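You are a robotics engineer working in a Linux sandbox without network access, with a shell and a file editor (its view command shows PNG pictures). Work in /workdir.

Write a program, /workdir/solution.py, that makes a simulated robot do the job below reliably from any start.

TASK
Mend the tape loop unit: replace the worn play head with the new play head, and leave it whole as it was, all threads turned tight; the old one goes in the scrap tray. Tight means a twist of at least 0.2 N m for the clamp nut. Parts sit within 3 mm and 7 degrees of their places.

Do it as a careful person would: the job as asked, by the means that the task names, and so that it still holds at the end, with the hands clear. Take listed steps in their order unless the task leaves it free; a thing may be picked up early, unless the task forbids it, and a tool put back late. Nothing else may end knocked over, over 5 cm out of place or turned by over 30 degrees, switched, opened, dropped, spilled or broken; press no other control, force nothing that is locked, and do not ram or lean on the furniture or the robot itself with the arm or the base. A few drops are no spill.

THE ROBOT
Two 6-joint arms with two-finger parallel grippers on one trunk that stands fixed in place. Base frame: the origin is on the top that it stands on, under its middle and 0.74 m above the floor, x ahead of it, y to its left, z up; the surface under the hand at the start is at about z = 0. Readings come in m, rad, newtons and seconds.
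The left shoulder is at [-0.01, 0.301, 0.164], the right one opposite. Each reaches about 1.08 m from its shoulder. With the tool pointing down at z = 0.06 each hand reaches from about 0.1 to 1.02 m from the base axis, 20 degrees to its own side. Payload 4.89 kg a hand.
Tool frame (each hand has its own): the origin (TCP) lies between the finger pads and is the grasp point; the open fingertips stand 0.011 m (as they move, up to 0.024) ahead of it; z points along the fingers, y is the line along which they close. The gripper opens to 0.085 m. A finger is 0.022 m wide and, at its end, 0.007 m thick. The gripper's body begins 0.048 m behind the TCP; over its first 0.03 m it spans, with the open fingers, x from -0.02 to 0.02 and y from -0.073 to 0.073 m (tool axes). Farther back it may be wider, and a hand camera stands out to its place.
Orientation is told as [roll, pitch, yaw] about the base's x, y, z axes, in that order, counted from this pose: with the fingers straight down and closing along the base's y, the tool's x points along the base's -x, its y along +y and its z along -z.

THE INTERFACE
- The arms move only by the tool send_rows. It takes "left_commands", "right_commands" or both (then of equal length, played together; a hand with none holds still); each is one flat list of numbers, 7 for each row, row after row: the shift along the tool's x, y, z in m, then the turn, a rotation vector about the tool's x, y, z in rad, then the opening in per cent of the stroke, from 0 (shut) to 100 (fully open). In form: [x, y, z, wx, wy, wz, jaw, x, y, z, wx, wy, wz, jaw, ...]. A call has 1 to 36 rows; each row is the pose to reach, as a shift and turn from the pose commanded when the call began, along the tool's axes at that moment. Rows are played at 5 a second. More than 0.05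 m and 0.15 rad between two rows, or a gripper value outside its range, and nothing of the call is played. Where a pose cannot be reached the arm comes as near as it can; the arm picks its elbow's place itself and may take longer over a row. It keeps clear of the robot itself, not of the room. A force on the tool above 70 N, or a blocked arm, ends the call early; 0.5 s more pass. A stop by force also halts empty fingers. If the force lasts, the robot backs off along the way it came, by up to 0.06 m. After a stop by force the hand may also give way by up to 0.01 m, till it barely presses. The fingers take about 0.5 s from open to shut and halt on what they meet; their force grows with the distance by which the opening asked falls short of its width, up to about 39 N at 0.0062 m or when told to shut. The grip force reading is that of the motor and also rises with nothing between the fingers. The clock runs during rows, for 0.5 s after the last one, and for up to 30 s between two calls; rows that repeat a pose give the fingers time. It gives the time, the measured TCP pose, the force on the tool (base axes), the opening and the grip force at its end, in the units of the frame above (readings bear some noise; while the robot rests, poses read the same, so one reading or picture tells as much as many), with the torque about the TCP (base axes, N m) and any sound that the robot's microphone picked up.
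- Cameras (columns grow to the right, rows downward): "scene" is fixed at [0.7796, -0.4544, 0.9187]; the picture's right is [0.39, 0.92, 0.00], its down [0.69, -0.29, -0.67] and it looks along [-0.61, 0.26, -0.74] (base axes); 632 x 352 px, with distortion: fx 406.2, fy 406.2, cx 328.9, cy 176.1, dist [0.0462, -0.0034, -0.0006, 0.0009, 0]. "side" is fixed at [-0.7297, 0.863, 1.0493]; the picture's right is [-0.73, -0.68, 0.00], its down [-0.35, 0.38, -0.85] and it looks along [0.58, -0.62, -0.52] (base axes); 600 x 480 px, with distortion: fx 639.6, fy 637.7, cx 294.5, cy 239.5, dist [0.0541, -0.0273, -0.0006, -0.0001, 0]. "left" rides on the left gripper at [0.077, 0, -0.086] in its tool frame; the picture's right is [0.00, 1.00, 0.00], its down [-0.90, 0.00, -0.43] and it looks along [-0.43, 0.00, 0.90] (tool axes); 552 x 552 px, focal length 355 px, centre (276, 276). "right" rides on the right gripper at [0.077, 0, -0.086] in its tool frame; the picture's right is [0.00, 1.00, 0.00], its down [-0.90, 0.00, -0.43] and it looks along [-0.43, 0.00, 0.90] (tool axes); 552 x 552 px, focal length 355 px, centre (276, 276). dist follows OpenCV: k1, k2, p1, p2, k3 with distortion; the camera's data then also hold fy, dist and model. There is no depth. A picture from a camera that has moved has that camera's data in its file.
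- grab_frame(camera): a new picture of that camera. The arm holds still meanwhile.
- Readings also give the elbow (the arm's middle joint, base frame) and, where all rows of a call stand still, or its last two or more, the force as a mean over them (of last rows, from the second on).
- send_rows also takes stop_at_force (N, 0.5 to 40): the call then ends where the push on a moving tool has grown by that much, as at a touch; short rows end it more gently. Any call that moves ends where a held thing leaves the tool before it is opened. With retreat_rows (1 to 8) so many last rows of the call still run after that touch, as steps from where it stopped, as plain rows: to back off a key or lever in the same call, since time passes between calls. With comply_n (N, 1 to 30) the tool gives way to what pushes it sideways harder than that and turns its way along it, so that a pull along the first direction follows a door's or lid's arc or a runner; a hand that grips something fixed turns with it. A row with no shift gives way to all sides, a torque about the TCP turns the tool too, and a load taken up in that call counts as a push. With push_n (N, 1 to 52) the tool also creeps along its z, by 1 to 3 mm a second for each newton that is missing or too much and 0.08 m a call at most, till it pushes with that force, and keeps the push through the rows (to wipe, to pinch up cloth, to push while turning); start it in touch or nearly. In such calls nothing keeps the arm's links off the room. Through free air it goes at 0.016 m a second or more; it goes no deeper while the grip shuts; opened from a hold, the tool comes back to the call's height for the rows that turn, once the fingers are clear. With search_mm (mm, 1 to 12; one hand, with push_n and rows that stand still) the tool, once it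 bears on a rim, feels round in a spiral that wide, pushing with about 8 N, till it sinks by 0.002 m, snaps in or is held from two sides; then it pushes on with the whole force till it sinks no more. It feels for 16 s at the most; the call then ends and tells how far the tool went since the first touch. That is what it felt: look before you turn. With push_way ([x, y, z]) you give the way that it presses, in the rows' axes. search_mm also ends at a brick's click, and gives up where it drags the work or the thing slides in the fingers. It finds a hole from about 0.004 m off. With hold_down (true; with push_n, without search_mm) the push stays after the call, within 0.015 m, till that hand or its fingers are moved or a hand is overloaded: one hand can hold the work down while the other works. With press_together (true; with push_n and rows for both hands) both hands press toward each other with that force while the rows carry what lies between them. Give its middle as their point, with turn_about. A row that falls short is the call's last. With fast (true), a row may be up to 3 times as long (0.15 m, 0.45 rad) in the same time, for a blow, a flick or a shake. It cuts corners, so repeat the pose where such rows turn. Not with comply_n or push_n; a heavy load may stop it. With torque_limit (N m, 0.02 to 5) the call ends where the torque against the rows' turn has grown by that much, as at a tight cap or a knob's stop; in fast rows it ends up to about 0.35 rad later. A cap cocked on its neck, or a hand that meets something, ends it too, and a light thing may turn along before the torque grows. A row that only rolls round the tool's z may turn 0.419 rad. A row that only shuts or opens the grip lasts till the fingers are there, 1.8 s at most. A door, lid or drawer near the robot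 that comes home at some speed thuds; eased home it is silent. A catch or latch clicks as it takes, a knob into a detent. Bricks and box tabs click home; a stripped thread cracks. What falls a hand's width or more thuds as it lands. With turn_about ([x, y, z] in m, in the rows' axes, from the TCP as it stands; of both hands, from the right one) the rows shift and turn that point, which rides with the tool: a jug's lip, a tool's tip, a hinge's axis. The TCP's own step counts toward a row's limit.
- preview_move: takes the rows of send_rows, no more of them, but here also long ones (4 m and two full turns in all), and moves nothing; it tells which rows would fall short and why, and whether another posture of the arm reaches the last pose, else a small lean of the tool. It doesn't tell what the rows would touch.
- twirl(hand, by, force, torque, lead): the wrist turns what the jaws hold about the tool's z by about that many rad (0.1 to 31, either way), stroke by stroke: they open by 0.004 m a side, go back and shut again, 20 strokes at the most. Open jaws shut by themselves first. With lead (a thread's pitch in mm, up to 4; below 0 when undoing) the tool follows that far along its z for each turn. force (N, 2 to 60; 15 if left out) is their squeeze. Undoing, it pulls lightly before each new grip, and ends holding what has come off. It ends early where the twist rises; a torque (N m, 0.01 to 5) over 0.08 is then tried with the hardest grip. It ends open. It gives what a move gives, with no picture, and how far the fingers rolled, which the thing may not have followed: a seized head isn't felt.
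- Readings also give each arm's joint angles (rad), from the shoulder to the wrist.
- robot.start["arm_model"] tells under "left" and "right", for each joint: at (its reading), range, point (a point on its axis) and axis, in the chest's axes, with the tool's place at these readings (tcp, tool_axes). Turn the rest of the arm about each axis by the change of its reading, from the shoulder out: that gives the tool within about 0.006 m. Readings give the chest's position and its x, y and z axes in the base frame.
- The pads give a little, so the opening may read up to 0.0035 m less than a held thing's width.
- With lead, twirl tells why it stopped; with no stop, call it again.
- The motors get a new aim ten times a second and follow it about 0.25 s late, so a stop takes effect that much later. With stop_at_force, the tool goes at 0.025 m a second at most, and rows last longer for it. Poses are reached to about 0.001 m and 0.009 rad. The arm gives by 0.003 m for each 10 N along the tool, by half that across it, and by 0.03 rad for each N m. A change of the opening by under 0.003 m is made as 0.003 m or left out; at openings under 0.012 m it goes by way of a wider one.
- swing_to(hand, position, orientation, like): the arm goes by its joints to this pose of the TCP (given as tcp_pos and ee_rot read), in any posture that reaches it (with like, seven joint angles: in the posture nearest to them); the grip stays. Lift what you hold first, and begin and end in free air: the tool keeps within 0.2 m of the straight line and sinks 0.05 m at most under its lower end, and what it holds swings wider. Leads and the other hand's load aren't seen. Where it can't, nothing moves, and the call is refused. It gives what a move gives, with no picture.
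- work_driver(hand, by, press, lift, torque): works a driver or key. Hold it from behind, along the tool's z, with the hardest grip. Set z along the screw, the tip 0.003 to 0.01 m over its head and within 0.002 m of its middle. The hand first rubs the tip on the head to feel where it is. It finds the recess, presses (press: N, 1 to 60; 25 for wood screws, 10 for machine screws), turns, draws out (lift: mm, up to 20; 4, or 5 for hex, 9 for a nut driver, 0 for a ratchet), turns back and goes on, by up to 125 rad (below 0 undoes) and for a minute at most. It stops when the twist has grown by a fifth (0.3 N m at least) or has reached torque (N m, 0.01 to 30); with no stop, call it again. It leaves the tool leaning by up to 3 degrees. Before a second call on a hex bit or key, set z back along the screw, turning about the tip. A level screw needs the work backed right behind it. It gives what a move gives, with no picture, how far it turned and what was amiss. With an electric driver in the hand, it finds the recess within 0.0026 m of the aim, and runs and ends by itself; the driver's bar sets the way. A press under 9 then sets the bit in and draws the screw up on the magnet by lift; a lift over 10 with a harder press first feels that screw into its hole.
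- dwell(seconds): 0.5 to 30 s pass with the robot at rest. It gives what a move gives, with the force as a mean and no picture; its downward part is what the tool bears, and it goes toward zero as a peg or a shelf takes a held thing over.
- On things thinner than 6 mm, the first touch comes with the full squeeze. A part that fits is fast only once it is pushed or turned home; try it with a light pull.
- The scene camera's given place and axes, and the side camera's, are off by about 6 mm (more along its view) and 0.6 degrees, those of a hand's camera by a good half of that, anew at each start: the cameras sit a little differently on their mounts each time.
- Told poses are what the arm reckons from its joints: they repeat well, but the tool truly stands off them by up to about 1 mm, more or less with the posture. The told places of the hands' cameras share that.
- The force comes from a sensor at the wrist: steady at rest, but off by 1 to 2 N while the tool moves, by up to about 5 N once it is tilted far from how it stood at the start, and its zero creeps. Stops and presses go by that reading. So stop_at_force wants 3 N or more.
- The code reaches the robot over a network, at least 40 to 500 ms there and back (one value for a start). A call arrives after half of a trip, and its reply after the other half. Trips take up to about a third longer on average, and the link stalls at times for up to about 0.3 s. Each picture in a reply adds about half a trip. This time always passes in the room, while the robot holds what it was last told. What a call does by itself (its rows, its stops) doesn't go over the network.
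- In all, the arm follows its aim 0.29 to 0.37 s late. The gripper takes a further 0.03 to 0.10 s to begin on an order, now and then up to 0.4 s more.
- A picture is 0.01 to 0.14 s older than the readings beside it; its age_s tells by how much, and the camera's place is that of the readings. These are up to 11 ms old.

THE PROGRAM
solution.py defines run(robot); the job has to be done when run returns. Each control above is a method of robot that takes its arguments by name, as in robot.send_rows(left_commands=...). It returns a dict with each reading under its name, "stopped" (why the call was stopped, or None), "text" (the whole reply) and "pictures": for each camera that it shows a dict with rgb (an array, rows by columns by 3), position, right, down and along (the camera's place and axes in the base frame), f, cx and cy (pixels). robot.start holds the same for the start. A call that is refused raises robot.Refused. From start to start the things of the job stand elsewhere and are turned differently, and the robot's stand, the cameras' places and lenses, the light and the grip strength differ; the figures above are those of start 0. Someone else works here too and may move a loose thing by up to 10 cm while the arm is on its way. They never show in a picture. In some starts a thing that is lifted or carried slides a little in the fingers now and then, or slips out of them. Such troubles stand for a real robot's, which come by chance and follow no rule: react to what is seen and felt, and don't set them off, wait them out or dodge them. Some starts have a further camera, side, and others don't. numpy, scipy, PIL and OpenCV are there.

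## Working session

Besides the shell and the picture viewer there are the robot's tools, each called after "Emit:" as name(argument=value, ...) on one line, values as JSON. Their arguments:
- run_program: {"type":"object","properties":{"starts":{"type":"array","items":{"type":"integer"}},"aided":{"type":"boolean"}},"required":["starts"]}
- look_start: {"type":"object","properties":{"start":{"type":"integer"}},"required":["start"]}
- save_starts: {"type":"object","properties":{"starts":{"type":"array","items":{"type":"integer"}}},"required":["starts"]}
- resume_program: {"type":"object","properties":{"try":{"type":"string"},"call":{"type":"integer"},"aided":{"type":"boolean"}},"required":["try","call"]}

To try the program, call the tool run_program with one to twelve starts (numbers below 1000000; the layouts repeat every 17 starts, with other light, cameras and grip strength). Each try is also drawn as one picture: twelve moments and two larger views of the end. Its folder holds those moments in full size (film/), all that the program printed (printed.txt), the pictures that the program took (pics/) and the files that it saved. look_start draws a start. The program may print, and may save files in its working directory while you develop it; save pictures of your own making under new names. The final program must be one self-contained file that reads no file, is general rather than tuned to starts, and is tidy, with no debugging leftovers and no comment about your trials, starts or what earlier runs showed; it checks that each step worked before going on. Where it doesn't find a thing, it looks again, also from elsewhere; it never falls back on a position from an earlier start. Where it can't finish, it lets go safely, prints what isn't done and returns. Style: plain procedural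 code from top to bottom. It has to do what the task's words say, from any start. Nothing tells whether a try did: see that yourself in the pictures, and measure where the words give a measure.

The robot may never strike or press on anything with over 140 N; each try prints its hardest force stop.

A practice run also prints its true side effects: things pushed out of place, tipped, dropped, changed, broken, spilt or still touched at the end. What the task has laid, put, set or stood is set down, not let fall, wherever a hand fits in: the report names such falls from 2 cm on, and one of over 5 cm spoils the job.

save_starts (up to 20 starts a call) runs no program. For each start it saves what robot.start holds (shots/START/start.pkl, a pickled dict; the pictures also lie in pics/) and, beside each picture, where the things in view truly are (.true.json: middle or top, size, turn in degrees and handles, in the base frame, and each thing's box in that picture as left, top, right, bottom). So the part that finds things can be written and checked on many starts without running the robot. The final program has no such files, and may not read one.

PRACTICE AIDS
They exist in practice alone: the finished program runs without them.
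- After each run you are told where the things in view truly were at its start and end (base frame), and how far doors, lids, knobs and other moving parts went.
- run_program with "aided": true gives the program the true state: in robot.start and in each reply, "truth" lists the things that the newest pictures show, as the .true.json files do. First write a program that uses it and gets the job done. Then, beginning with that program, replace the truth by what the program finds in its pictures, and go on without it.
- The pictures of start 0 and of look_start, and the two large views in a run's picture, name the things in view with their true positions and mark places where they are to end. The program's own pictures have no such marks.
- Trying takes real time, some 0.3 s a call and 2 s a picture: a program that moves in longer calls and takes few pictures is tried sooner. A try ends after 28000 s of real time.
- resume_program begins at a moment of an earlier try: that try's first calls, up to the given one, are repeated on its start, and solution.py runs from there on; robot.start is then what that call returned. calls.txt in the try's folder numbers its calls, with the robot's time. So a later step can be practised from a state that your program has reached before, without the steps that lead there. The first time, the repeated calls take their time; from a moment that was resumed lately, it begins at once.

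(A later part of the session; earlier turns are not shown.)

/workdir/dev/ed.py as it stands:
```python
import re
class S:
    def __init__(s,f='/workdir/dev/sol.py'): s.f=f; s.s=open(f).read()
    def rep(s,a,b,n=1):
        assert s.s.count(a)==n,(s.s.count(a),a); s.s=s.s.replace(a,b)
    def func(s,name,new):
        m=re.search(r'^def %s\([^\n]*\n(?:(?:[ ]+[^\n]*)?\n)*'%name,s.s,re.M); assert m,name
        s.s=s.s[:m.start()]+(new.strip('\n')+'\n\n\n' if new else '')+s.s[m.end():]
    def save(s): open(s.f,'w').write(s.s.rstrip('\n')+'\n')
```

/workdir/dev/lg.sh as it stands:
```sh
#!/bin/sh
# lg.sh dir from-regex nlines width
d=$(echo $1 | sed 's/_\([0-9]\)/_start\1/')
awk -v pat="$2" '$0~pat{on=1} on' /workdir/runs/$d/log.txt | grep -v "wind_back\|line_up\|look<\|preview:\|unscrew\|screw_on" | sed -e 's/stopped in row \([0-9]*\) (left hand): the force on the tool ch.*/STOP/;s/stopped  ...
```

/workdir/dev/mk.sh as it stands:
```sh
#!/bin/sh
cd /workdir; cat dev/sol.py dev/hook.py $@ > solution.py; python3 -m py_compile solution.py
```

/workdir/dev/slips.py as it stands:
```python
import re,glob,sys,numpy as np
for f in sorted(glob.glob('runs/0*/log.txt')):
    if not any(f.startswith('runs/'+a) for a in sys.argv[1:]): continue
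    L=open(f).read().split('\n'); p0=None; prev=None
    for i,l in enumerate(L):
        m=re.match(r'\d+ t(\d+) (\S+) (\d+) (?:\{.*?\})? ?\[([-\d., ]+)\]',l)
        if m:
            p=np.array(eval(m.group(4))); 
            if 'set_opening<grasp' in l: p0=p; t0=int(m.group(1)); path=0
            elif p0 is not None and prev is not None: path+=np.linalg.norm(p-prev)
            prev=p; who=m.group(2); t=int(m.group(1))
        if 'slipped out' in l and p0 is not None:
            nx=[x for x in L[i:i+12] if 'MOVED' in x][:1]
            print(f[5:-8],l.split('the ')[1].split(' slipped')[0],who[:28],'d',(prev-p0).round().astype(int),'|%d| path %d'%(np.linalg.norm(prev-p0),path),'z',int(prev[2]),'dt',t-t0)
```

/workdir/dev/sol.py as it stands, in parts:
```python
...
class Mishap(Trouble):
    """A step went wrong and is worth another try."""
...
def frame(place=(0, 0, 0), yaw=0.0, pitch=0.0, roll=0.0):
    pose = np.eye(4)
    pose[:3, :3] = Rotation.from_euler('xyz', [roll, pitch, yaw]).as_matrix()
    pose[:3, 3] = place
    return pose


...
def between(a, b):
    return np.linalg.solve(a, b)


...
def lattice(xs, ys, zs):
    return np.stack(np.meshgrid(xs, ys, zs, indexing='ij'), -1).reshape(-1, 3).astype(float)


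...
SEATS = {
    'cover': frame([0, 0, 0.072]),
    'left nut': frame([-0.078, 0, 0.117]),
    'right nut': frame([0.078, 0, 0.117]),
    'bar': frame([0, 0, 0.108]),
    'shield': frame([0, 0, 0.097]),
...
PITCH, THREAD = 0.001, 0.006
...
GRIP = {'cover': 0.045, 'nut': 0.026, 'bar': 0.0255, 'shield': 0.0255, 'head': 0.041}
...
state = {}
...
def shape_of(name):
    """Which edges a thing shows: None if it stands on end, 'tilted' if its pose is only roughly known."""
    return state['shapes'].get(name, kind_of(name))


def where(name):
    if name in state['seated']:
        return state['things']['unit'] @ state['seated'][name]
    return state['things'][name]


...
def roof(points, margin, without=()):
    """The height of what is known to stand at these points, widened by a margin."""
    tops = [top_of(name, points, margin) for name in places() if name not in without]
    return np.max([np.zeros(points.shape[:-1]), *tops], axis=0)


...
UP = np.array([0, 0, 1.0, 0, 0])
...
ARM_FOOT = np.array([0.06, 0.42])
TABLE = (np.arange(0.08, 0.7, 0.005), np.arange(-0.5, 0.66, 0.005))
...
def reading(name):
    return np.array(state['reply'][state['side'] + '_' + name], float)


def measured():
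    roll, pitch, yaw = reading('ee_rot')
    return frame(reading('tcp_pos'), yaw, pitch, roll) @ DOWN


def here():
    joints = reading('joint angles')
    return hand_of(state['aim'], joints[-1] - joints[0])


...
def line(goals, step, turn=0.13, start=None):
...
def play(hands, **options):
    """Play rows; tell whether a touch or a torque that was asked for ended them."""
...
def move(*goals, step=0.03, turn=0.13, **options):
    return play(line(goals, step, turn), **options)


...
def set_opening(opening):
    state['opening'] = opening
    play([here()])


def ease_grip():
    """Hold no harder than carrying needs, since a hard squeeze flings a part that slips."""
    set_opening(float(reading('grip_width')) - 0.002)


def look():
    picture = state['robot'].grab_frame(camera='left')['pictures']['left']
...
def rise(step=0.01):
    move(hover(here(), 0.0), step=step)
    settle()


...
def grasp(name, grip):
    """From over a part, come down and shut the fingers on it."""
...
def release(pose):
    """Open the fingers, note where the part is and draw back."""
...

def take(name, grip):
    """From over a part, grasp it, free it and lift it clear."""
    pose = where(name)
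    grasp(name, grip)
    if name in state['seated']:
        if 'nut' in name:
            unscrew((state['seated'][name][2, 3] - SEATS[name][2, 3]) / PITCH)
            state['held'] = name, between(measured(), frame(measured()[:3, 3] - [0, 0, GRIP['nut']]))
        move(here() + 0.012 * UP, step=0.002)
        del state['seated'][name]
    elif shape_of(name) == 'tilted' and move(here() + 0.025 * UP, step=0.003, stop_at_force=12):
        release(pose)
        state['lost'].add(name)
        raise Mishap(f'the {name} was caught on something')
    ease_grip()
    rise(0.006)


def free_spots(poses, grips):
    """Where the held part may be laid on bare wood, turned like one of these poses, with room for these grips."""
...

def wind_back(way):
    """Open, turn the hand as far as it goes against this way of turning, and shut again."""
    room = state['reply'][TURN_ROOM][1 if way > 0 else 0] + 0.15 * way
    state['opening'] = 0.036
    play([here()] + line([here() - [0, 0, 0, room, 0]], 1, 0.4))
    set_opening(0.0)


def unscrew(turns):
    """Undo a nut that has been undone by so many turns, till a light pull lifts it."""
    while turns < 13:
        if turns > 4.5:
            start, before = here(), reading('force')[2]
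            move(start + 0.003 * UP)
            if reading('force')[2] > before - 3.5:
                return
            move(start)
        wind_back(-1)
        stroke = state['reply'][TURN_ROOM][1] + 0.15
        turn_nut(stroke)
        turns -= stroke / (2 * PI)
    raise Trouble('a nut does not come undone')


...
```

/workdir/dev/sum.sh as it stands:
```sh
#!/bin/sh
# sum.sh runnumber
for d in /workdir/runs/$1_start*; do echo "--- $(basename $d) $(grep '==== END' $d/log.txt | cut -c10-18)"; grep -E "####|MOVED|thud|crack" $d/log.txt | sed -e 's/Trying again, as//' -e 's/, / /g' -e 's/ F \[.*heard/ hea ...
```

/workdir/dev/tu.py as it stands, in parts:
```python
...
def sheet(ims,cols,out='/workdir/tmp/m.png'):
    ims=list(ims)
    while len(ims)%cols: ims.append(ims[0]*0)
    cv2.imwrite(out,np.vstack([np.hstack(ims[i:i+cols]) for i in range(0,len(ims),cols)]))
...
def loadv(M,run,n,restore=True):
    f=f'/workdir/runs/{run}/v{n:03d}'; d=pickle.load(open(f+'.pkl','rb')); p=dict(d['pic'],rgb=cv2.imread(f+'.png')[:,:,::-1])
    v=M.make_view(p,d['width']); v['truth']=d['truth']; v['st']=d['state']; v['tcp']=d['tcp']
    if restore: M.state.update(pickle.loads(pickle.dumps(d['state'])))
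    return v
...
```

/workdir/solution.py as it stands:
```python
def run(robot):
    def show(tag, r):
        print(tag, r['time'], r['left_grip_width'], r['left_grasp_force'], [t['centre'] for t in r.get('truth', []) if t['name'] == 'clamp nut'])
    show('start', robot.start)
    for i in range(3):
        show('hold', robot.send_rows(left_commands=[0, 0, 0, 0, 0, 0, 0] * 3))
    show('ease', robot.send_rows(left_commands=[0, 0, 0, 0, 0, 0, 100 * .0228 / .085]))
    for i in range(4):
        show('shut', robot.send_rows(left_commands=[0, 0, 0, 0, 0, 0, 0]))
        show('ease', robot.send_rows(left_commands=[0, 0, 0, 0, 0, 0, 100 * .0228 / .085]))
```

Emit:
resume_program(try="022_start4", call=133, aided=true)

```text
start 4: the program ran to its end; ended at 234 s after 12 calls; force stops 0; side effects: none; picture: runs/023_start4/film.png
truly, at the start (base frame, m): tape loop unit middle [0.218, 0.125, 0.066], turned -86.0 degrees; new play head middle [0.273, 0.374, 0.015], turned -28.0 degrees; head cover middle [0.206, 0.124, 0.105], turned -86.0 degrees; echo scrap top [0.242, -0.211, 0.004], turned -59.0 degrees; echo leaflet middle [0.492, 0.104, 0.133], turned -96.0 degrees; purple mini lead middle [0.395, 0.607, 0.011]; red mini lead middle [0.395, 0.639, 0.011]; purple mini plug middle [0.549, 0.607, 0.014], turned -90.0 degrees; left lead board middle [0.395, 0.655, 0.004], turned -90.0 degrees; green mini lead middle [0.395, 0.671, 0.011]; red mini plug middle [0.549, 0.639, 0.014], turned -90.0 degrees; green mini plug middle [0.549, 0.671, 0.014], turned -90.0 degrees; orange mini lead middle [0.395, 0.703, 0.011]; orange mini plug middle [0.549, 0.703, 0.014], turned -90.0 degrees; orange mini plug middle [0.242, 0.703, 0.014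], turned 90.0 degrees; spare head pad middle [0.225, 0.393, 0.006], turned -93.0 degrees
truly, at the end (base frame, m): tape loop unit middle [0.218, 0.125, 0.066], turned -86.0 degrees; new play head middle [0.38, 0.445, 0.015], turned 0.0 degrees; head shield middle [0.206, 0.124, 0.103], turned -86.0 degrees; clamp bar middle [0.206, 0.124, 0.113], turned -86.0 degrees; clamp nut middle [0.2, 0.202, 0.13], turned 72.0 degrees; clamp nut middle [0.212, 0.047, 0.124], turned -86.0 degrees; head cover middle [0.515, 0.461, 0.033], turned -90.0 degrees; echo scrap top [0.242, -0.211, 0.004], turned -59.0 degrees; spare head pad middle [0.225, 0.393, 0.006], turned -93.0 degrees; echo leaflet middle [0.492, 0.104, 0.133], turned -96.0 degrees; purple mini plug middle [0.242, 0.607, 0.014], turned 90.0 degrees; scrap tray middle [0.242, -0.211, 0.011], turned -59.0 degrees
start 218.2 0.0248 40.1 []
hold 219.5 0.0248 39.6 []
hold 220.9 0.0248 40.1 []
hold 222.2 0.0248 39.6 []
ease 224.0 0.023 0.0 []
shut 225.3 0.0 29.7 []
ease 226.5 0.0227 0.0 []
shut 227.8 0.0 32.0 []
ease 229.0 0.0227 0.1 []
shut 230.1 0.0 31.8 []
ease 231.3 0.0227 0.0 []
shut 232.4 0.0 32.3 []
ease 233.6 0.0227 0.1 []
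```

```bash
cd /workdir/dev; cat > e21.py <<'EOF'
from ed import *
s=S()
s.rep("""        del state['seated'][name]
    elif shape_of(name) == 'tilted' and move(here() + 0.025 * UP, step=0.003, stop_at_force=12):
        release(pose)
        state['lost'].add(name)
        raise Mishap(f'the {name} was caught on something')
    ease_grip()
    rise(0.006)
""","""        del state['seated'][name]
    elif shape_of(name) != 'tilted':
        ease_grip()
    elif move(here() + 0.025 * UP, step=0.003, stop_at_force=12):
        release(pose)
        state['lost'].add(name)
        raise Mishap(f'the {name} was caught on something')
    rise(0.006)
""")
s.save()
EOF
python3 e21.py; cd ..; sh dev/mk.sh; python3 dev/slips.py 016 020 2>&1 | head -30
```

```text
016_start15 shield travel<bring_over<lay_down d [148 416 -76] |447| path 523 z 47 dt 11
016_start15 shield travel<bring_over<fit_in d [-21 -88  30] |95| path 112 z 56 dt 3
016_start2 shield move<rise<take_out d [ 0  0 38] |38| path 38 z 161 dt 4
016_start3 new head travel<bring_over<fit_in d [-255 -260  161] |398| path 419 z 202 dt 9
016_start3 bar move<rise<fit_in d [ 0  0 34] |33| path 33 z 58 dt 2
016_start5 cover travel<bring_over<lay_down d [256 301   5] |395| path 500 z 132 dt 13
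020_start11 cover travel<bring_over<_run_code d [-172  -30   42] |179| path 214 z 86 dt 6
020_start11 cover travel<bring_over<_run_code d [-276  -50   62] |287| path 322 z 107 dt 8
020_start11 cover travel<bring_over<lay_down d [-161  -27   41] |168| path 1067 z 86 dt 20
020_start15 cover travel<bring_over<lay_down d [-51   4  55] |74| path 1044 z 100 dt 20
020_start16 cover travel<bring_over<lay_down d [-1 -1 40] |39| path 1140 z 85 dt 24
020_start16 cover move<rise<_run_code d [-1  0 40] |40| path 40 z 85 dt 4
020_start2 cover travel<bring_over<_run_code d [-212  -50   41] |221| path 257 z 85 dt 7
020_start2 cover travel<bring_over<lay_down d [110  22  40] |118| path 898 z 86 dt 18
020_start3 cover travel<bring_over<lay_down d [435 367 -32] |569| path 691 z 85 dt 19
020_start3 cover travel<bring_over<_run_code d [-134  -58   40] |152| path 186 z 85 dt 6
020_start3 cover travel<bring_over<_run_code d [-209  -89   61] |235| path 268 z 105 dt 7
020_start3 cover travel<bring_over<_run_code d [-145 -109  128] |221| path 241 z 173 dt 7
020_start5 cover travel<bring_over<_run_code d [-87  13  58] |105| path 129 z 102 dt 6
020_start5 cover travel<bring_over<lay_down d [-271   22   59] |278| path 1080 z 103 dt 21
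020_start7 cover travel<bring_over<_run_code d [ -4   2 129] |128| path 129 z 174 dt 5
```

```bash
cd /workdir; for d in 016_start15 016_start2 016_start3 016_start5; do grep -B1 -A12 "slipped" runs/$d/log.txt | grep -E "left the tool|MOVED|FIND" | sed -e 's/, / /g' -e 's/F \[.*w /w /' -e 's/the held thing.*//' | cut -c1-150 | head -7; echo; done
```

```text
171 t344 travel<bring_over<lay_down 32  [359.7 530.0 47.1] [0.0 0.0] w the measured one
   FIND shield r 0.13 q 0.94 shield [364.9 547.1 0.0] -4.5 ERR [-0.1 0.1] -0.5 tilt 0 0.7s
   FIND shield r 0.02 q 0.97 shield [364.6 547.0 0.0] -4.6 ERR [-0.4 -0.0] -0.6 tilt 0 0.0s
233 t449 travel<bring_over<fit_in 32  [339.3 442.8 56.0] [-0.0 -0.27] w the measured one
   FIND shield r 0.13 q 0.48 shield [351.3 518.3 0.0] -7.7 ERR [-0.7 -0.7] -0.7 tilt 180 0.6s
   FIND shield r 0.22 q 0.93 shield [350.2 518.5 0.0] -7.3 ERR [-1.8 -0.5] -0.3 tilt 180 1.3s

169 t361 move<rise<take_out 9  [164.2 100.2 161.1] [0.0 -1.61] w the measured one
   FIND shield r 0.13 q 0.66 shield [106.0 11.5 72.0] -92.4 ERR [-59.0 -87.5] 0.6 tilt 0 0.7s

284 t490 travel<bring_over<fit_in 30  [146.3 16.0 202.0] [-0.0 -3.1] w the measured one
   !!MOVED new play head [0.247 0.031 0.09] -79.0 51 -> [0.337 0.091 0.009] 30.0 90
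   FIND new head r 0.13 q 0.46 head [144.2 -67.1 72.0] -167.2 ERR [-192.8 -158.1] -17.2 tilt 90 0.9s
   FIND new head r 0.22 q 0.82 head on its face [332.5 90.6 0.0] -61.5 ERR [-4.5 -0.4] -1.5 tilt 90 2.0s
378 t664 move<rise<fit_in 4  [370.2 320.5 58.6] [-0.0 0.01] w the measured one
   FIND bar r 0.13 q 0.99 bar [369.8 320.7 0.0] -0.4 ERR [-0.2 -0.3] 0.6 tilt 0 0.5s
   FIND bar r 0.02 q 1.03 bar [369.7 320.6 0.0] -0.4 ERR [-0.3 -0.4] 0.6 tilt 0 0.0s

44 t80 travel<bring_over<lay_down 36  [459.9 335.2 132.9] [-0.0 -1.66] w the measured one
   FIND cover r 0.13 q 0.27 cover [405.7 462.2 0.0] -179.8 ERR [-118.3 143.2] -6.8 tilt 90 0.5s
   FIND cover r 0.22 q 0.35 cover [461.3 483.1 0.0] 179.6 ERR [-62.7 164.1] -7.4 tilt 90 0.8s
```

```bash
cd /workdir; for s in 4 7 11; do sh dev/lg.sh 022_$s "STEP refit new head" 16 170 | grep -E "fit_in<refit|push" | grep -v travel | grep -v grasp; done
```

```text
289 t518 fit_in<refit 11 {saf: 4} [209.1 87.4 124.9] [0 -3.07] F [-0.1 0.1 0.7] w 18 IH [2 -0 -0] y0 t0 STOP
290 t522 push<fit_in<refit 3 {push_n: 6 search_mm: 4} [208.6 87.9 117.1] [0 -3.07] F [-0.6 0.2 0.6] w 18 IH [1 -0 -0] y0 t0 : [-0.0003 0.0002 -0.0077] it sank and bears a
291 t523 push<fit_in 1  [208.7 87.8 117.1] [0 -3.07] F [-0.7 0 0.6] w 18 IH [1 -0 -0] y0 t0 
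292 t525 push<refit 6 {push_n: 12} [208.7 87.8 117.1] [0 -3.07] F [-2.6 2.8 11.8] w 18 IH [1 -0 -0] y0 t0 
293 t526 push<refit 1  [208.7 87.8 117.1] [0 -3.07] F [-1.1 0.9 3.5] w 18 IH [1 -0 -0] y0 t0 
273 t491 fit_in<refit 12 {saf: 4} [164 53.2 124.8] [-0.01 0.13] F [-0.2 -0.4 -0.6] w 18 IH [-1 -0 0] y-0 t0 STOP
274 t496 push<fit_in<refit 3 {push_n: 6 search_mm: 4} [163.2 51.6 116.5] [-0 0.11] F [0.4 0.6 -0.4] w 18 IH [-1 0 -0] y-0 t1 : [-0.0011 -0.0013 0] it sank and bears again
275 t497 push<fit_in 1  [163.2 51.9 116.5] [-0 0.11] F [0 1.1 -0.4] w 18 IH [-1 0 -0] y-0 t0 
276 t499 push<refit 6 {push_n: 12} [163.3 51.9 116.4] [-0 0.11] F [-2.2 3.8 13.5] w 18 IH [-1 0 -0] y-0 t0 
277 t500 push<refit 1  [163.3 51.9 116.4] [-0 0.11] F [-0.6 0.8 2.7] w 18 IH [-1 0 -0] y-0 t0 
269 t537 fit_in<refit 11 {saf: 4} [186.1 -2 116.5] [-0 -3.13] F [0.2 -0.5 1.4] w 17.9 IH [0 -0 0] y0 t0 STOP
270 t539 push<refit 6 {push_n: 12} [186.2 -2.5 116.4] [0 -3.13] F [-0.7 2.2 11.2] w 17.9 IH [0 -0 0] y0 t0 
271 t540 push<refit 1  [186.2 -2.5 116.4] [0 -3.13] F [-0.1 1.2 5.7] w 17.9 IH [0 -0 0] y0 t0 
```

```bash
cd /workdir/dev; cat > e22.py <<'EOF'
from ed import *
s=S()
s.func('take','''def take(name, grip):
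    """From over a part, grasp it, free it and lift it clear."""
    pose, vague = where(name), shape_of(name) == 'tilted'
    grasp(name, grip)
    if 'nut' in name and name in state['seated']:
        unscrew((state['seated'][name][2, 3] - SEATS[name][2, 3]) / PITCH)
        state['held'] = name, between(measured(), frame(measured()[:3, 3] - [0, 0, GRIP['nut']]))
    elif name != 'cover' and not vague:
        # A hard squeeze flings a small part that slips, so hold no harder than carrying needs.
        set_opening(float(reading('grip_width')) - 0.002)
    if name in state['seated']:
        move(here() + 0.012 * UP, step=0.002)
        del state['seated'][name]
    elif vague and move(here() + 0.025 * UP, step=0.003, stop_at_force=12):
        release(pose)
        state['lost'].add(name)
        raise Mishap(f'the {name} was caught on something')
    rise(0.006)
''')
s.rep('''def ease_grip():
    """Hold no harder than carrying needs, since a hard squeeze flings a part that slips."""
    set_opening(float(reading('grip_width')) - 0.002)


''','')
s.rep('''def wind_back(way):
    """Open, turn the hand as far as it goes against this way of turning, and shut again."""''','''def wind_back(way, opening=0.0):
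    """Open, turn the hand as far as it goes against this way of turning, and shut again."""''')
s.rep('''    play([here()] + line([here() - [0, 0, 0, room, 0]], 1, 0.4))
    set_opening(0.0)
''','''    play([here()] + line([here() - [0, 0, 0, room, 0]], 1, 0.4))
    set_opening(opening)
''')
s.rep("        wind_back(-1)\n","        wind_back(-1, 0.0228 if turns > 2 else 0.0)\n")
s.save()
EOF
python3 e22.py; cd ..; sh dev/mk.sh
```

```text
(no output)
```

Emit:
run_program(starts=[0,1,2,3,4,5,8,13,15,16], aided=true)

```text
start 0: the program ran to its end; ended at 818 s after 400 calls; force stops 0; side effects: none; picture: runs/024_start0/film.png
truly, at the start (base frame, m): tape loop unit middle [0.196, -0.108, 0.066], turned -86.0 degrees; new play head middle [0.16, 0.183, 0.011], turned -86.0 degrees; head cover middle [0.184, -0.109, 0.105], turned -86.0 degrees; echo scrap top [0.24, -0.363, 0.004], turned -89.0 degrees; echo leaflet middle [0.463, -0.039, 0.133], turned -94.0 degrees; red kids t-shirt middle [0.452, -0.618, 0.044], its own corners (two of the hem, then the upper outer ends) [[0.446, -0.558, 0.01], [0.46, -0.619, 0.006], [0.349, -0.661, 0.005], [0.534, -0.571, 0.005]], the middle of its top edge [0.422, -0.663, 0.009], 16% lying open; merch bin middle [0.44, -0.613, 0.043], turned -90.0 degrees
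truly, at the end (base frame, m): tape loop unit middle [0.196, -0.108, 0.066], turned -86.0 degrees; head cover middle [0.184, -0.109, 0.105], turned -85.0 degrees; worn play head middle [0.239, -0.362, 0.019], turned -89.0 degrees; echo scrap top [0.24, -0.363, 0.004], turned -89.0 degrees; purple mini lead middle [0.395, 0.407, 0.011]; red mini lead middle [0.395, 0.439, 0.011]; purple mini plug middle [0.242, 0.407, 0.014], turned 90.0 degrees; green mini lead middle [0.395, 0.471, 0.011]; left lead board middle [0.395, 0.455, 0.004], turned -90.0 degrees; red mini plug middle [0.242, 0.439, 0.014], turned 90.0 degrees; green mini plug middle [0.242, 0.471, 0.014], turned 90.0 degrees; orange mini lead middle [0.395, 0.503, 0.011]

start 1: the program ran to its end; ended at 1057 s after 637 calls; force stops 0; side effects: none; picture: runs/024_start1/film.png
truly, at the start (base frame, m): tape loop unit middle [0.216, 0.124, 0.066], turned -90.0 degrees; new play head middle [0.219, 0.33, 0.009], turned 7.0 degrees; head cover middle [0.204, 0.124, 0.105], turned -90.0 degrees; echo scrap top [0.205, -0.172, 0.004], turned -63.0 degrees; echo leaflet middle [0.469, 0.101, 0.133], turned -80.0 degrees; purple mini lead middle [0.395, 0.607, 0.011]; purple mini plug middle [0.549, 0.607, 0.014], turned -90.0 degrees; red mini lead middle [0.395, 0.639, 0.011]; red mini plug middle [0.549, 0.639, 0.014], turned -90.0 degrees; left lead board middle [0.395, 0.655, 0.004], turned -90.0 degrees; green mini lead middle [0.395, 0.671, 0.011]
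truly, at the end (base frame, m): tape loop unit middle [0.215, 0.124, 0.066], turned -90.0 degrees; head cover middle [0.203, 0.124, 0.105], turned -90.0 degrees; worn play head middle [0.203, -0.171, 0.019], turned -153.0 degrees; echo scrap top [0.205, -0.172, 0.004], turned -63.0 degrees; echo leaflet middle [0.469, 0.101, 0.133], turned -80.0 degrees; spare head pad middle [0.217, 0.394, 0.006], turned -84.0 degrees

start 2: the program ran to its end; ended at 874 s after 438 calls; force stops 0; side effects: none; picture: runs/024_start2/film.png
truly, at the start (base frame, m): tape loop unit middle [0.177, 0.099, 0.066], turned -92.0 degrees; new play head middle [0.196, 0.325, 0.027], turned -113.0 degrees; head cover middle [0.165, 0.099, 0.105], turned -92.0 degrees; echo scrap top [0.158, -0.247, 0.004], turned -104.0 degrees; echo leaflet middle [0.44, -0.031, 0.133], turned -77.0 degrees; purple mini plug middle [0.499, 0.557, 0.014], turned -90.0 degrees; red mini plug middle [0.499, 0.589, 0.014], turned -90.0 degrees; green mini plug middle [0.499, 0.621, 0.014], turned -90.0 degrees; orange mini plug middle [0.499, 0.653, 0.014], turned -90.0 degrees; purple mini lead middle [0.345, 0.557, 0.011]; red mini lead middle [0.345, 0.589, 0.011]; green mini lead middle [0.345, 0.621, 0.011]; left lead board middle [0.345, 0.605, 0.004], turned -90.0 degrees; orange mini lead middle [0.345, 0.653, 0.011]
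truly, at the end (base frame, m): tape loop unit middle [0.177, 0.099, 0.066], turned -92.0 degrees; head cover middle [0.165, 0.1, 0.105], turned -92.0 degrees; worn play head middle [0.156, -0.245, 0.019], turned -104.0 degrees; echo scrap top [0.158, -0.247, 0.004], turned -104.0 degrees

start 3: the program ran to its end; ended at 856 s after 405 calls; force stops 0; side effects: none; picture: runs/024_start3/film.png
truly, at the start (base frame, m): tape loop unit middle [0.157, 0.052, 0.066], turned -88.0 degrees; new play head middle [0.236, 0.359, 0.009], turned 158.0 degrees; head cover middle [0.145, 0.052, 0.105], turned -88.0 degrees; echo scrap top [0.217, -0.296, 0.004], turned -84.0 degrees; echo leaflet middle [0.466, -0.059, 0.133], turned -84.0 degrees
truly, at the end (base frame, m): tape loop unit middle [0.157, 0.052, 0.066], turned -88.0 degrees; new play head middle [0.146, 0.016, 0.091], turned -88.0 degrees; head cover middle [0.145, 0.052, 0.105], turned -88.0 degrees; worn play head middle [0.216, -0.295, 0.019], turned -84.0 degrees; echo scrap top [0.217, -0.296, 0.004], turned -84.0 degrees; spare head pad middle [0.214, 0.298, 0.006], turned -114.0 degrees; purple mini lead middle [0.395, 0.507, 0.011]

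start 4: the program ran to its end; ended at 886 s after 451 calls; force stops 0; side effects: none; picture: runs/024_start4/film.png
truly, at the start (base frame, m): tape loop unit middle [0.218, 0.125, 0.066], turned -86.0 degrees; new play head middle [0.273, 0.374, 0.015], turned -28.0 degrees; head cover middle [0.206, 0.124, 0.105], turned -86.0 degrees; echo scrap top [0.242, -0.211, 0.004], turned -59.0 degrees; echo leaflet middle [0.492, 0.104, 0.133], turned -96.0 degrees; purple mini lead middle [0.395, 0.607, 0.011]; red mini lead middle [0.395, 0.639, 0.011]; purple mini plug middle [0.549, 0.607, 0.014], turned -90.0 degrees; left lead board middle [0.395, 0.655, 0.004], turned -90.0 degrees; green mini lead middle [0.395, 0.671, 0.011]; red mini plug middle [0.549, 0.639, 0.014], turned -90.0 degrees; green mini plug middle [0.549, 0.671, 0.014], turned -90.0 degrees; orange mini lead middle [0.395, 0.703, 0.011]; orange mini plug middle [0.549, 0.703, 0.014], turned -90.0 degrees; orange mini plug middle [0.242, 0.703, 0.014], turned 90.0 degrees; spare head pad middle [0.225, 0.393, 0.006], turned -93.0 degrees
truly, at the end (base frame, m): tape loop unit middle [0.218, 0.125, 0.066], turned -86.0 degrees; new play head middle [0.209, 0.088, 0.091], turned -86.0 degrees; head cover middle [0.206, 0.124, 0.105], turned -86.0 degrees; worn play head middle [0.242, -0.209, 0.019], turned -149.0 degrees; echo scrap top [0.242, -0.211, 0.004], turned -59.0 degrees; echo leaflet middle [0.492, 0.104, 0.133], turned -96.0 degrees; spare head pad middle [0.225, 0.393, 0.006], turned -93.0 degrees

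start 5: the program ran to its end; ended at 881 s after 414 calls; force stops 0; side effects: none; picture: runs/024_start5/film.png
truly, at the start (base frame, m): tape loop unit middle [0.215, 0.029, 0.066], turned -108.0 degrees; new play head middle [0.279, 0.333, 0.015], turned -112.0 degrees; head cover middle [0.203, 0.033, 0.105], turned -108.0 degrees; echo scrap top [0.247, -0.288, 0.004], turned -69.0 degrees; red kids t-shirt middle [0.452, -0.518, 0.044], its own corners (two of the hem, then the upper outer ends) [[0.446, -0.458, 0.01], [0.46, -0.519, 0.006], [0.349, -0.561, 0.005], [0.534, -0.471, 0.005]], the middle of its top edge [0.422, -0.563, 0.009], 16% lying open; echo leaflet middle [0.495, -0.013, 0.133], turned -98.0 degrees; merch bin middle [0.44, -0.513, 0.043], turned -90.0 degrees
truly, at the end (base frame, m): tape loop unit middle [0.215, 0.029, 0.066], turned -108.0 degrees; new play head middle [0.192, -0.002, 0.091], turned -108.0 degrees; head cover middle [0.203, 0.033, 0.105], turned -108.0 degrees; worn play head middle [0.245, -0.288, 0.019], turned -69.0 degrees; echo scrap top [0.247, -0.288, 0.004], turned -69.0 degrees; spare head pad middle [0.233, 0.302, 0.006], turned -87.0 degrees; purple mini lead middle [0.395, 0.507, 0.011]

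start 8: the program ran to its end; ended at 883 s after 395 calls; force stops 0; side effects: none; picture: runs/024_start8/film.png
truly, at the start (base frame, m): tape loop unit middle [0.164, 0.074, 0.066], turned -92.0 degrees; new play head middle [0.212, 0.44, 0.015], turned -89.0 degrees; head cover middle [0.152, 0.075, 0.105], turned -92.0 degrees; echo scrap top [0.242, -0.183, 0.004], turned -97.0 degrees; echo leaflet middle [0.469, 0.064, 0.133], turned -74.0 degrees; purple mini plug middle [0.549, 0.607, 0.014], turned -90.0 degrees; spare head pad middle [0.23, 0.39, 0.006], turned -90.0 degrees; purple mini lead middle [0.395, 0.607, 0.011]; red mini plug middle [0.549, 0.639, 0.014], turned -90.0 degrees; red mini lead middle [0.395, 0.639, 0.011]; green mini plug middle [0.549, 0.671, 0.014], turned -90.0 degrees; left lead board middle [0.395, 0.655, 0.004], turned -90.0 degrees
truly, at the end (base frame, m): tape loop unit middle [0.163, 0.074, 0.066], turned -92.0 degrees; new play head middle [0.151, 0.038, 0.091], turned -92.0 degrees; head cover middle [0.151, 0.074, 0.105], turned -92.0 degrees; worn play head middle [0.24, -0.184, 0.019], turned -97.0 degrees; echo scrap top [0.242, -0.183, 0.004], turned -97.0 degrees; spare head pad middle [0.23, 0.39, 0.006], turned -90.0 degrees; echo leaflet middle [0.469, 0.064, 0.133], turned -74.0 degrees

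start 13: the program ran to its end; ended at 125 s after 87 calls; force stops 0; side effects: none; picture: runs/024_start13/film.png
truly, at the start (base frame, m): tape loop unit middle [0.161, 0.075, 0.066], turned -85.0 degrees; new play head middle [0.2, 0.312, 0.027], turned -49.0 degrees; head cover middle [0.149, 0.074, 0.105], turned -85.0 degrees; echo scrap top [0.235, -0.214, 0.004], turned -69.0 degrees; purple mini plug middle [0.549, 0.557, 0.014], turned -90.0 degrees; red mini plug middle [0.549, 0.589, 0.014], turned -90.0 degrees; green mini plug middle [0.549, 0.621, 0.014], turned -90.0 degrees; orange mini plug middle [0.549, 0.653, 0.014], turned -90.0 degrees; echo leaflet middle [0.464, 0.12, 0.133], turned -99.0 degrees; purple mini lead middle [0.395, 0.557, 0.011]; red mini lead middle [0.395, 0.589, 0.011]; left lead board middle [0.395, 0.605, 0.004], turned -90.0 degrees; green mini lead middle [0.395, 0.621, 0.011]; orange mini lead middle [0.395, 0.653, 0.011]
truly, at the end (base frame, m): tape loop unit middle [0.161, 0.075, 0.066], turned -85.0 degrees; new play head middle [0.38, 0.46, 0.015], turned 0.0 degrees; head cover middle [0.15, 0.074, 0.106], turned -85.0 degrees; echo scrap top [0.235, -0.214, 0.004], turned -69.0 degrees; echo leaflet middle [0.464, 0.12, 0.133], turned -99.0 degrees; spare head pad middle [0.23, 0.34, 0.006], turned -90.0 degrees
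Stopped, as there is no free place for the cover. Not done: take off the cover; look at the open unit; take of

start 15: the program ran to its end; ended at 788 s after 398 calls; force stops 0; side effects: none; picture: runs/024_start15/film.png
truly, at the start (base frame, m): tape loop unit middle [0.225, 0.116, 0.066], turned -79.0 degrees; new play head middle [0.261, 0.415, 0.009], turned 97.0 degrees; head cover middle [0.213, 0.113, 0.105], turned -79.0 degrees; echo scrap top [0.264, -0.169, 0.004], turned -92.0 degrees; echo leaflet middle [0.506, 0.101, 0.133], turned -90.0 degrees; purple mini lead middle [0.395, 0.607, 0.011]; purple mini plug middle [0.549, 0.607, 0.014], turned -90.0 degrees; red mini lead middle [0.395, 0.639, 0.011]; red mini plug middle [0.549, 0.639, 0.014], turned -90.0 degrees; left lead board middle [0.395, 0.655, 0.004], turned -90.0 degrees; green mini lead middle [0.395, 0.671, 0.011]; green mini plug middle [0.549, 0.671, 0.014], turned -90.0 degrees; orange mini lead middle [0.395, 0.703, 0.011]; orange mini plug middle [0.549, 0.703, 0.014], turned -90.0 degrees; purple mini plug middle [0.242, 0.607, 0.014], turned 90.0 degrees; red mini plug middle [0.242, 0.639, 0.014], turned 90.0 degrees
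truly, at the end (base frame, m): tape loop unit middle [0.224, 0.116, 0.066], turned -79.0 degrees; head cover middle [0.212, 0.113, 0.105], turned -79.0 degrees; worn play head middle [0.263, -0.167, 0.019], turned -92.0 degrees; echo scrap top [0.265, -0.169, 0.004], turned -92.0 degrees; echo leaflet middle [0.506, 0.101, 0.133], turned -90.0 degrees; spare head pad middle [0.208, 0.389, 0.006], turned -76.0 degrees

start 16: the program ran to its end; ended at 911 s after 457 calls; force stops 0; side effects: none; picture: runs/024_start16/film.png
truly, at the start (base frame, m): tape loop unit middle [0.214, 0.049, 0.066], turned -90.0 degrees; new play head middle [0.283, 0.32, 0.009], turned 80.0 degrees; head cover middle [0.202, 0.048, 0.105], turned -90.0 degrees; echo scrap top [0.225, -0.268, 0.004], turned -110.0 degrees; echo leaflet middle [0.488, 0.035, 0.133], turned -107.0 degrees
truly, at the end (base frame, m): tape loop unit middle [0.214, 0.049, 0.066], turned -90.0 degrees; new play head middle [0.202, 0.013, 0.091], turned -90.0 degrees; head cover middle [0.202, 0.049, 0.105], turned -90.0 degrees; worn play head middle [0.222, -0.268, 0.019], turned -110.0 degrees; echo scrap top [0.225, -0.268, 0.004], turned -110.0 degrees; spare head pad middle [0.224, 0.33, 0.006], turned -99.0 degrees; purple mini lead middle [0.395, 0.507, 0.011]
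```

```bash
cd /workdir; sh dev/sum.sh 024 140 10; sh dev/lg.sh 024_13 "STEP remove cover" 40 170 | cut -c1-150; grep -c "preview:" runs/024_start13/log.txt
```

```text
--- 024_start0 t 817.7 m
--- 024_start1 t 1056.9 
      1    !!MOVED new play head [0.219 0.33 0.009] 7.0 90 -> [0.216 0.332 0.009] 2.0 90
      1    !!MOVED new play head [0.216 0.332 0.009] 2.0 90 -> [0.229 0.336 0.009] -157.0 90
      1    !!MOVED new play head [0.229 0.336 0.009] -157.0 90 -> [0.256 0.346 0.009] 56.0 90
      1 ####   the fingers did not close on the new head.
--- 024_start13 t 124.7 m
      1 ####  Stopped as there is no free place for the cover. Not done: take off the cover; look at the open unit; take off the left nut; take off 
--- 024_start15 t 788.0 m
--- 024_start16 t 911.4 m
      1    !!MOVED new play head [0.283 0.32 0.009] 80.0 90 -> [0.281 0.317 0.009] 73.0 90
      1 ####   the shield slipped out of the fingers.
      1    !!MOVED head cover [0.2 0.048 0.108] -90.0 0 -> [0.202 0.049 0.105] -90.0 0
--- 024_start2 t 873.8 m
      1 ####   the right nut slipped out of the fingers.
--- 024_start3 t 856.2 m
--- 024_start4 t 886.4 m
      1    !!MOVED head cover [0.516 0.461 0.033] -90.0 0 -> [0.501 0.461 0.033] -90.0 0
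      1 ####   the shield slipped out of the fingers.
--- 024_start5 t 881.2 m
--- 024_start8 t 882.7 m
==== STEP remove cover t 91.3
74 t96 travel<go_over<approach 15  [149 73.3 183.3] [0 -1.5] F [-0.1 -0.5 0.6] w 84.7  
   FIND unit r 0.11 q 0.92 unit [149.2 74.2 0] -85.7 ERR [0.2 0.1] -0.7 tilt 0 0.1s
77 t101 grasp<take 14 {saf: 6} [149.2 74.1 117.3] [0 -1.49] F [0 -0.5 0.3] w 84.7  
78 t103 so<grasp<take 1  [149.1 74 117.4] [0 -1.49] F [0 0.3 1.8] w 52  
79 t105 take<remove 7  [149.5 74 129.2] [0 -1.49] F [0.1 -0.5 -0.8] w 52 IH [-0 1 -1] y0 t0 heard: pop
80 t109 rise<take 13  [149.5 74.3 201.5] [0 -1.49] F [-0.2 -1 -1.1] w 52 IH [-1 1 -0] y0 t0 
####  Stopped as there is no free place for the cover. Not done: take off the cover; look at the open unit; take off the left nut; take off the right 
81 t110 rise<empty_hand 1  [149.6 74.3 201.5] [0 -1.49] F [-0.2 -1.1 -1.1] w 52 IH [-1 0 -0] y0 t0 
82 t117 let_go<_run_code 36 {saf: 4} [149.6 74.2 120.8] [0 -1.49] F [-1.3 -0.6 -0.6] w 52 IH [-0 0 -0] y0 t0 STOP
83 t118 so<release<let_go 1  [149.6 74.2 120.8] [0 -1.49] F [-0.3 -0.5 0.5] w 81.9  
84 t120 rise<release 3  [149.7 74.4 163.8] [-0 -1.49] F [-0.8 -1 0.1] w 81.9  
85 t121 rise<let_go 1  [149.7 74.4 163.5] [0 -1.49] F [-0.6 -1.1 0.1] w 81.9  
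87 t125 travel<let_go<_run_code 14  [362.3 329.1 418.8] [0.2 -0] F [0.4 -0.6 0.1] w 85.3  
==== END t 124.7 mount [1.6 1.3 -3.2 2.9 7.2 4]
18
```

```bash
cd /workdir/dev; cat > t18.py <<'EOF'
from tu import *
import sol as M
from sol import *
ims=[]
for a in sys.argv[1:]:
    run,n=a.split(':'); run=run.replace('_','_start')
    n=int(n) if n!='last' else len(glob.glob(f'/workdir/runs/{run}/v*.pkl'))
    v=loadv(M,run,n)
    pts=lattice(*TABLE,[0]).reshape(len(TABLE[0]),len(TABLE[1]),3)
    r=roof(pts,0); im=np.zeros(r.shape+(3,),np.uint8)+40; im[state['bare']]=(90,160,200); im[r>0]=np.clip(r[r>0,None]*[2000,600,600]+60,0,255)
    im[np.abs(np.linalg.norm(pts[...,:2]-ARM_FOOT,axis=-1)-.26)<.003]=(0,0,255)
    im=cv2.resize(im[::-1,::-1],None,fx=1.7,fy=1.7,interpolation=cv2.INTER_NEAREST); cv2.putText(im,a,(3,14),0,.45,(255,255,0),1); ims.append(im)
sheet(ims,3)
EOF
python3 t18.py 024_13:last 024_0:28 024_1:40 024_2:28 024_3:28 024_4:28 024_5:28 024_8:28 024_15:28 024_16:28 022_7:36 022_11:36; grep -B4 "MOVED head cover" ../runs/024_start4/log.txt | cut -c1-150
```

```text
82 t107 travel<bring_over<lay_down 36  [340.4, 425.9, 100.9] [0.0, -1.53] F [-0.5, -0.4, -1.2] T 0.0 w 52.6 IH [0.0, -0.0, -0.0] y1 t0 
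83 t112 travel<bring_over<lay_down 23  [515.6, 460.3, 70.3] [0.0, -1.57] F [-1.1, -0.5, -1.1] T -0.02 w 52.6 IH [1.0, 0.0, -1.0] y0 t0 
84 t113 move<line_up<lower_onto 2  [515.5, 460.3, 70.3] [0.0, -1.57] F [-0.8, -0.3, -1.0] T -0.02 w 52.6 IH [1.0, 0.0, -1.0] y0 t0 
85 t116 move<lower_onto<lay_down 17 {'stop_at_force': 4} [515.6, 460.4, 45.1] [0.0, -1.57] F [-0.2, 0.3, 0.4] T -0.03 w 52.6 IH [1.0, 0.0, -1.0] y0 t0
   !!MOVED head cover [0.516, 0.461, 0.033] -90.0 0 -> [0.501, 0.461, 0.033] -90.0 0
```

View /workdir/tmp/m.png

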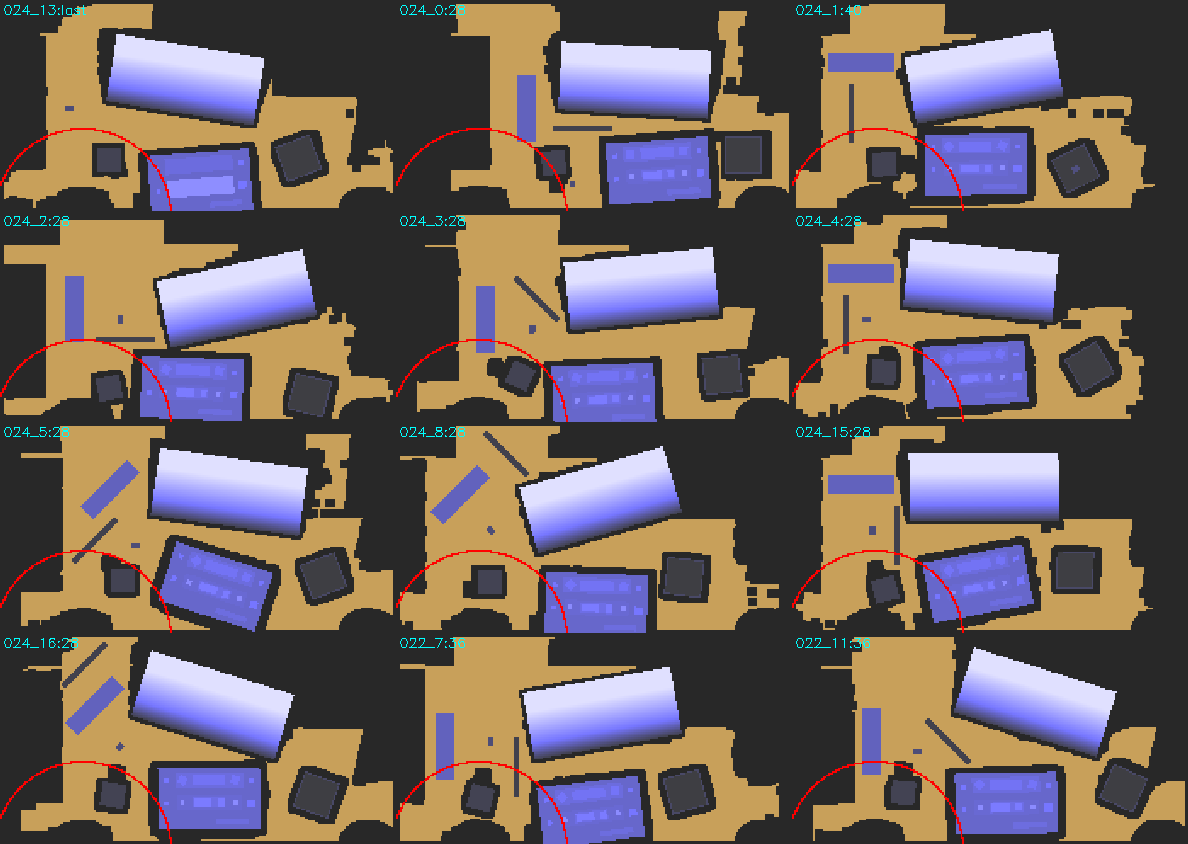

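```bash
cd /workdir; grep -A3 "MOVED head cover" runs/024_start4/log.txt | cut -c1-170; sh dev/lg.sh 024_1 "STEP approach new head" 200 175 | grep -v "look_at\|^[0-9]* t[0-9]* rise" | sed '/STEP remove cover/q' | cut -c1-160 | head -50; grep -c "preview:" runs/024_start1/log.txt
```

```text
   !!MOVED head cover [0.516, 0.461, 0.033] -90.0 0 -> [0.501, 0.461, 0.033] -90.0 0
86 t118 set_opening<release<lay_down 1  [515.6, 460.4, 45.1] [0.0, -1.57] F [-0.2, 0.1, 0.5] T 0.0 w 83.2  
87 t120 move<rise<release 5  [515.2, 460.3, 110.9] [0.0, -1.57] F [-0.1, -0.1, -0.3] T -0.02 w 83.2  
==== STEP record_unit t 119.6
==== STEP approach new head t 50.8
171 t95 travel<drag_clear<approach 10  [222.2 326.5 124] [0.35 -0.52] F [0.1 0.5 -0.3] w 85.1  
172 t96 so<drag_clear<approach 1  [222.3 326.6 124] [0.35 -0.52] F [0 0.1 -0.5] w 0  
173 t103 drag_clear<approach 31 {saf: 4} [222 326.4 44.7] [0.35 -0.52] F [-0.2 0.6 0] w 0  STOP
   !!MOVED new play head [0.219 0.33 0.009] 7 90 -> [0.216 0.332 0.009] 2 90
174 t108 drag_clear<approach 19 {push_n: 5 push_way: [-0.34665254510807114 0.001875985969948979 0.9379917343168526]} [305.4 359.7 26.4] [0.36 -0.52] F [-3.4 -2 
   FIND new head r 0.13 q 0.82 head on its back [213.6 347.5 11] -89.4 ERR [-2.3 0.5] -1.4 tilt 90 0.3s
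234 t136 travel<go_over<approach 16  [215.1 326.5 91.3] [0.35 -1.21] F [-0.6 1 -1.5] w 85.1  
   FIND new head r 0.11 q 0.53 head on its back [213.5 347.5 11] -89.7 ERR [-2.5 0.5] -1.7 tilt 90 0.0s
237 t140 grasp<take 10 {saf: 6} [216.6 325.8 41.6] [0.34 -1.22] F [-0.1 0.9 -0.7] w 42.7  
   !!MOVED new play head [0.216 0.332 0.009] 2 90 -> [0.229 0.336 0.009] -157 90
238 t142 so<grasp<take 1  [216.5 325.6 42.1] [0.34 -1.22] F [0 -0.6 2.7] w 0  
   !!MOVED new play head [0.229 0.336 0.009] -157 90 -> [0.256 0.346 0.009] 56 90
239 t143 so<grasp<take 1  [215.8 326 41.4] [0.34 -1.22] F [1.5 0.8 -1.3] w 43  
####  Trying again as the fingers did not close on the new head.
   FIND new head r 0.13 q 0.88 head on its side [241.4 352.3 9] 55.3 ERR [-2.3 -2.3] -0.7 tilt 90 0.4s
248 t156 travel<go_over<approach 10  [259.3 339.8 110.2] [0.35 -0.6] F [0.6 0.5 -1] w 85.1  
   FIND new head r 0.11 q 0.79 head on its side [241.7 352.2 9] 54.8 ERR [-2.1 -2.4] -1.2 tilt 90 0.0s
251 t162 grasp<take 15 {saf: 6} [259.2 340.1 37.7] [0.35 -0.62] F [-0.4 0.4 -0.6] w 38.1  
252 t163 so<grasp<take 1  [259.4 340 38.2] [0.35 -0.62] F [-0.2 0.9 1.3] w 20.6  
253 t165 so<take<approach 1  [259.7 340.2 38.3] [0.35 -0.62] F [-1.1 1 3.4] w 20.6 IH [0 -0 0] y25 t90 
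256 t174 travel<bring_over<lay_down 26  [379.4 421.7 54.2] [0.35 1.57] F [0.4 0.8 0.3] w 20.3 IH [0 0 0] y10 t90 
258 t178 lower_onto<lay_down 14 {saf: 4} [380.4 421.2 38.5] [0.35 1.57] F [-0.3 1.3 0.8] w 20.6 IH [1 1 -0] y24 t90 STOP
259 t180 so<release<lay_down 1  [380.5 421.1 38.5] [0.35 1.57] F [0.1 1 0.1] w 34.3  
   FIND new head r 0.13 q 0.90 head on its back [381.9 398.1 11] 89.1 ERR [1.2 -0.9] -0.9 tilt 90 0.5s
268 t194 travel<go_over<approach 12  [382.1 428.5 77.1] [0.87 1.56] F [0.1 1.2 1.2] w 85.1  
   FIND new head r 0.11 q 0.60 head on its back [382.4 398.6 11] 88.8 ERR [1.7 -0.4] -1.2 tilt 90 0.0s
271 t198 grasp<take 11 {saf: 6} [383.1 429.4 26.4] [0.87 1.55] F [0 0.9 1.2] w 34.3  
272 t200 so<grasp<take 1  [383.1 429.4 26.4] [0.87 1.55] F [-0.2 0.9 1.2] w 22  
273 t202 so<take<approach 1  [383.1 429.4 26.3] [0.87 1.55] F [-0.1 0.8 1.1] w 22 IH [-2 -0 1] y0 t90 
282 t213 travel<bring_over<lay_down 30  [380.4 445 46.5] [-0.71 -1.57] F [-0.1 0.8 0.7] w 22 IH [-1 -0 2] y-0 t0 
284 t216 lower_onto<lay_down 14 {saf: 4} [379.9 445.9 31] [-0.7 -1.57] F [0.3 1.7 1.3] w 22 IH [-1 -0 1] y-0 t0 STOP
285 t218 so<release<lay_down 1  [380 445.7 31] [-0.7 -1.56] F [0 1 0.4] w 36  
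   FIND new head r 0.13 q 0.98 head [379.4 428.3 0] 179.6 ERR [-0.6 0.3] -0.4 tilt 0 0.4s
294 t232 travel<go_over<approach 8  [379.1 428.2 91] [0 -0.01] F [0.6 0.8 -0.3] w 85.1  
   FIND new head r 0.11 q 1.03 head [379.2 428.3 0] -179.6 ERR [-0.8 0.3] 0.4 tilt 0 0.0s
==== STEP remove cover t 231.9
195
```

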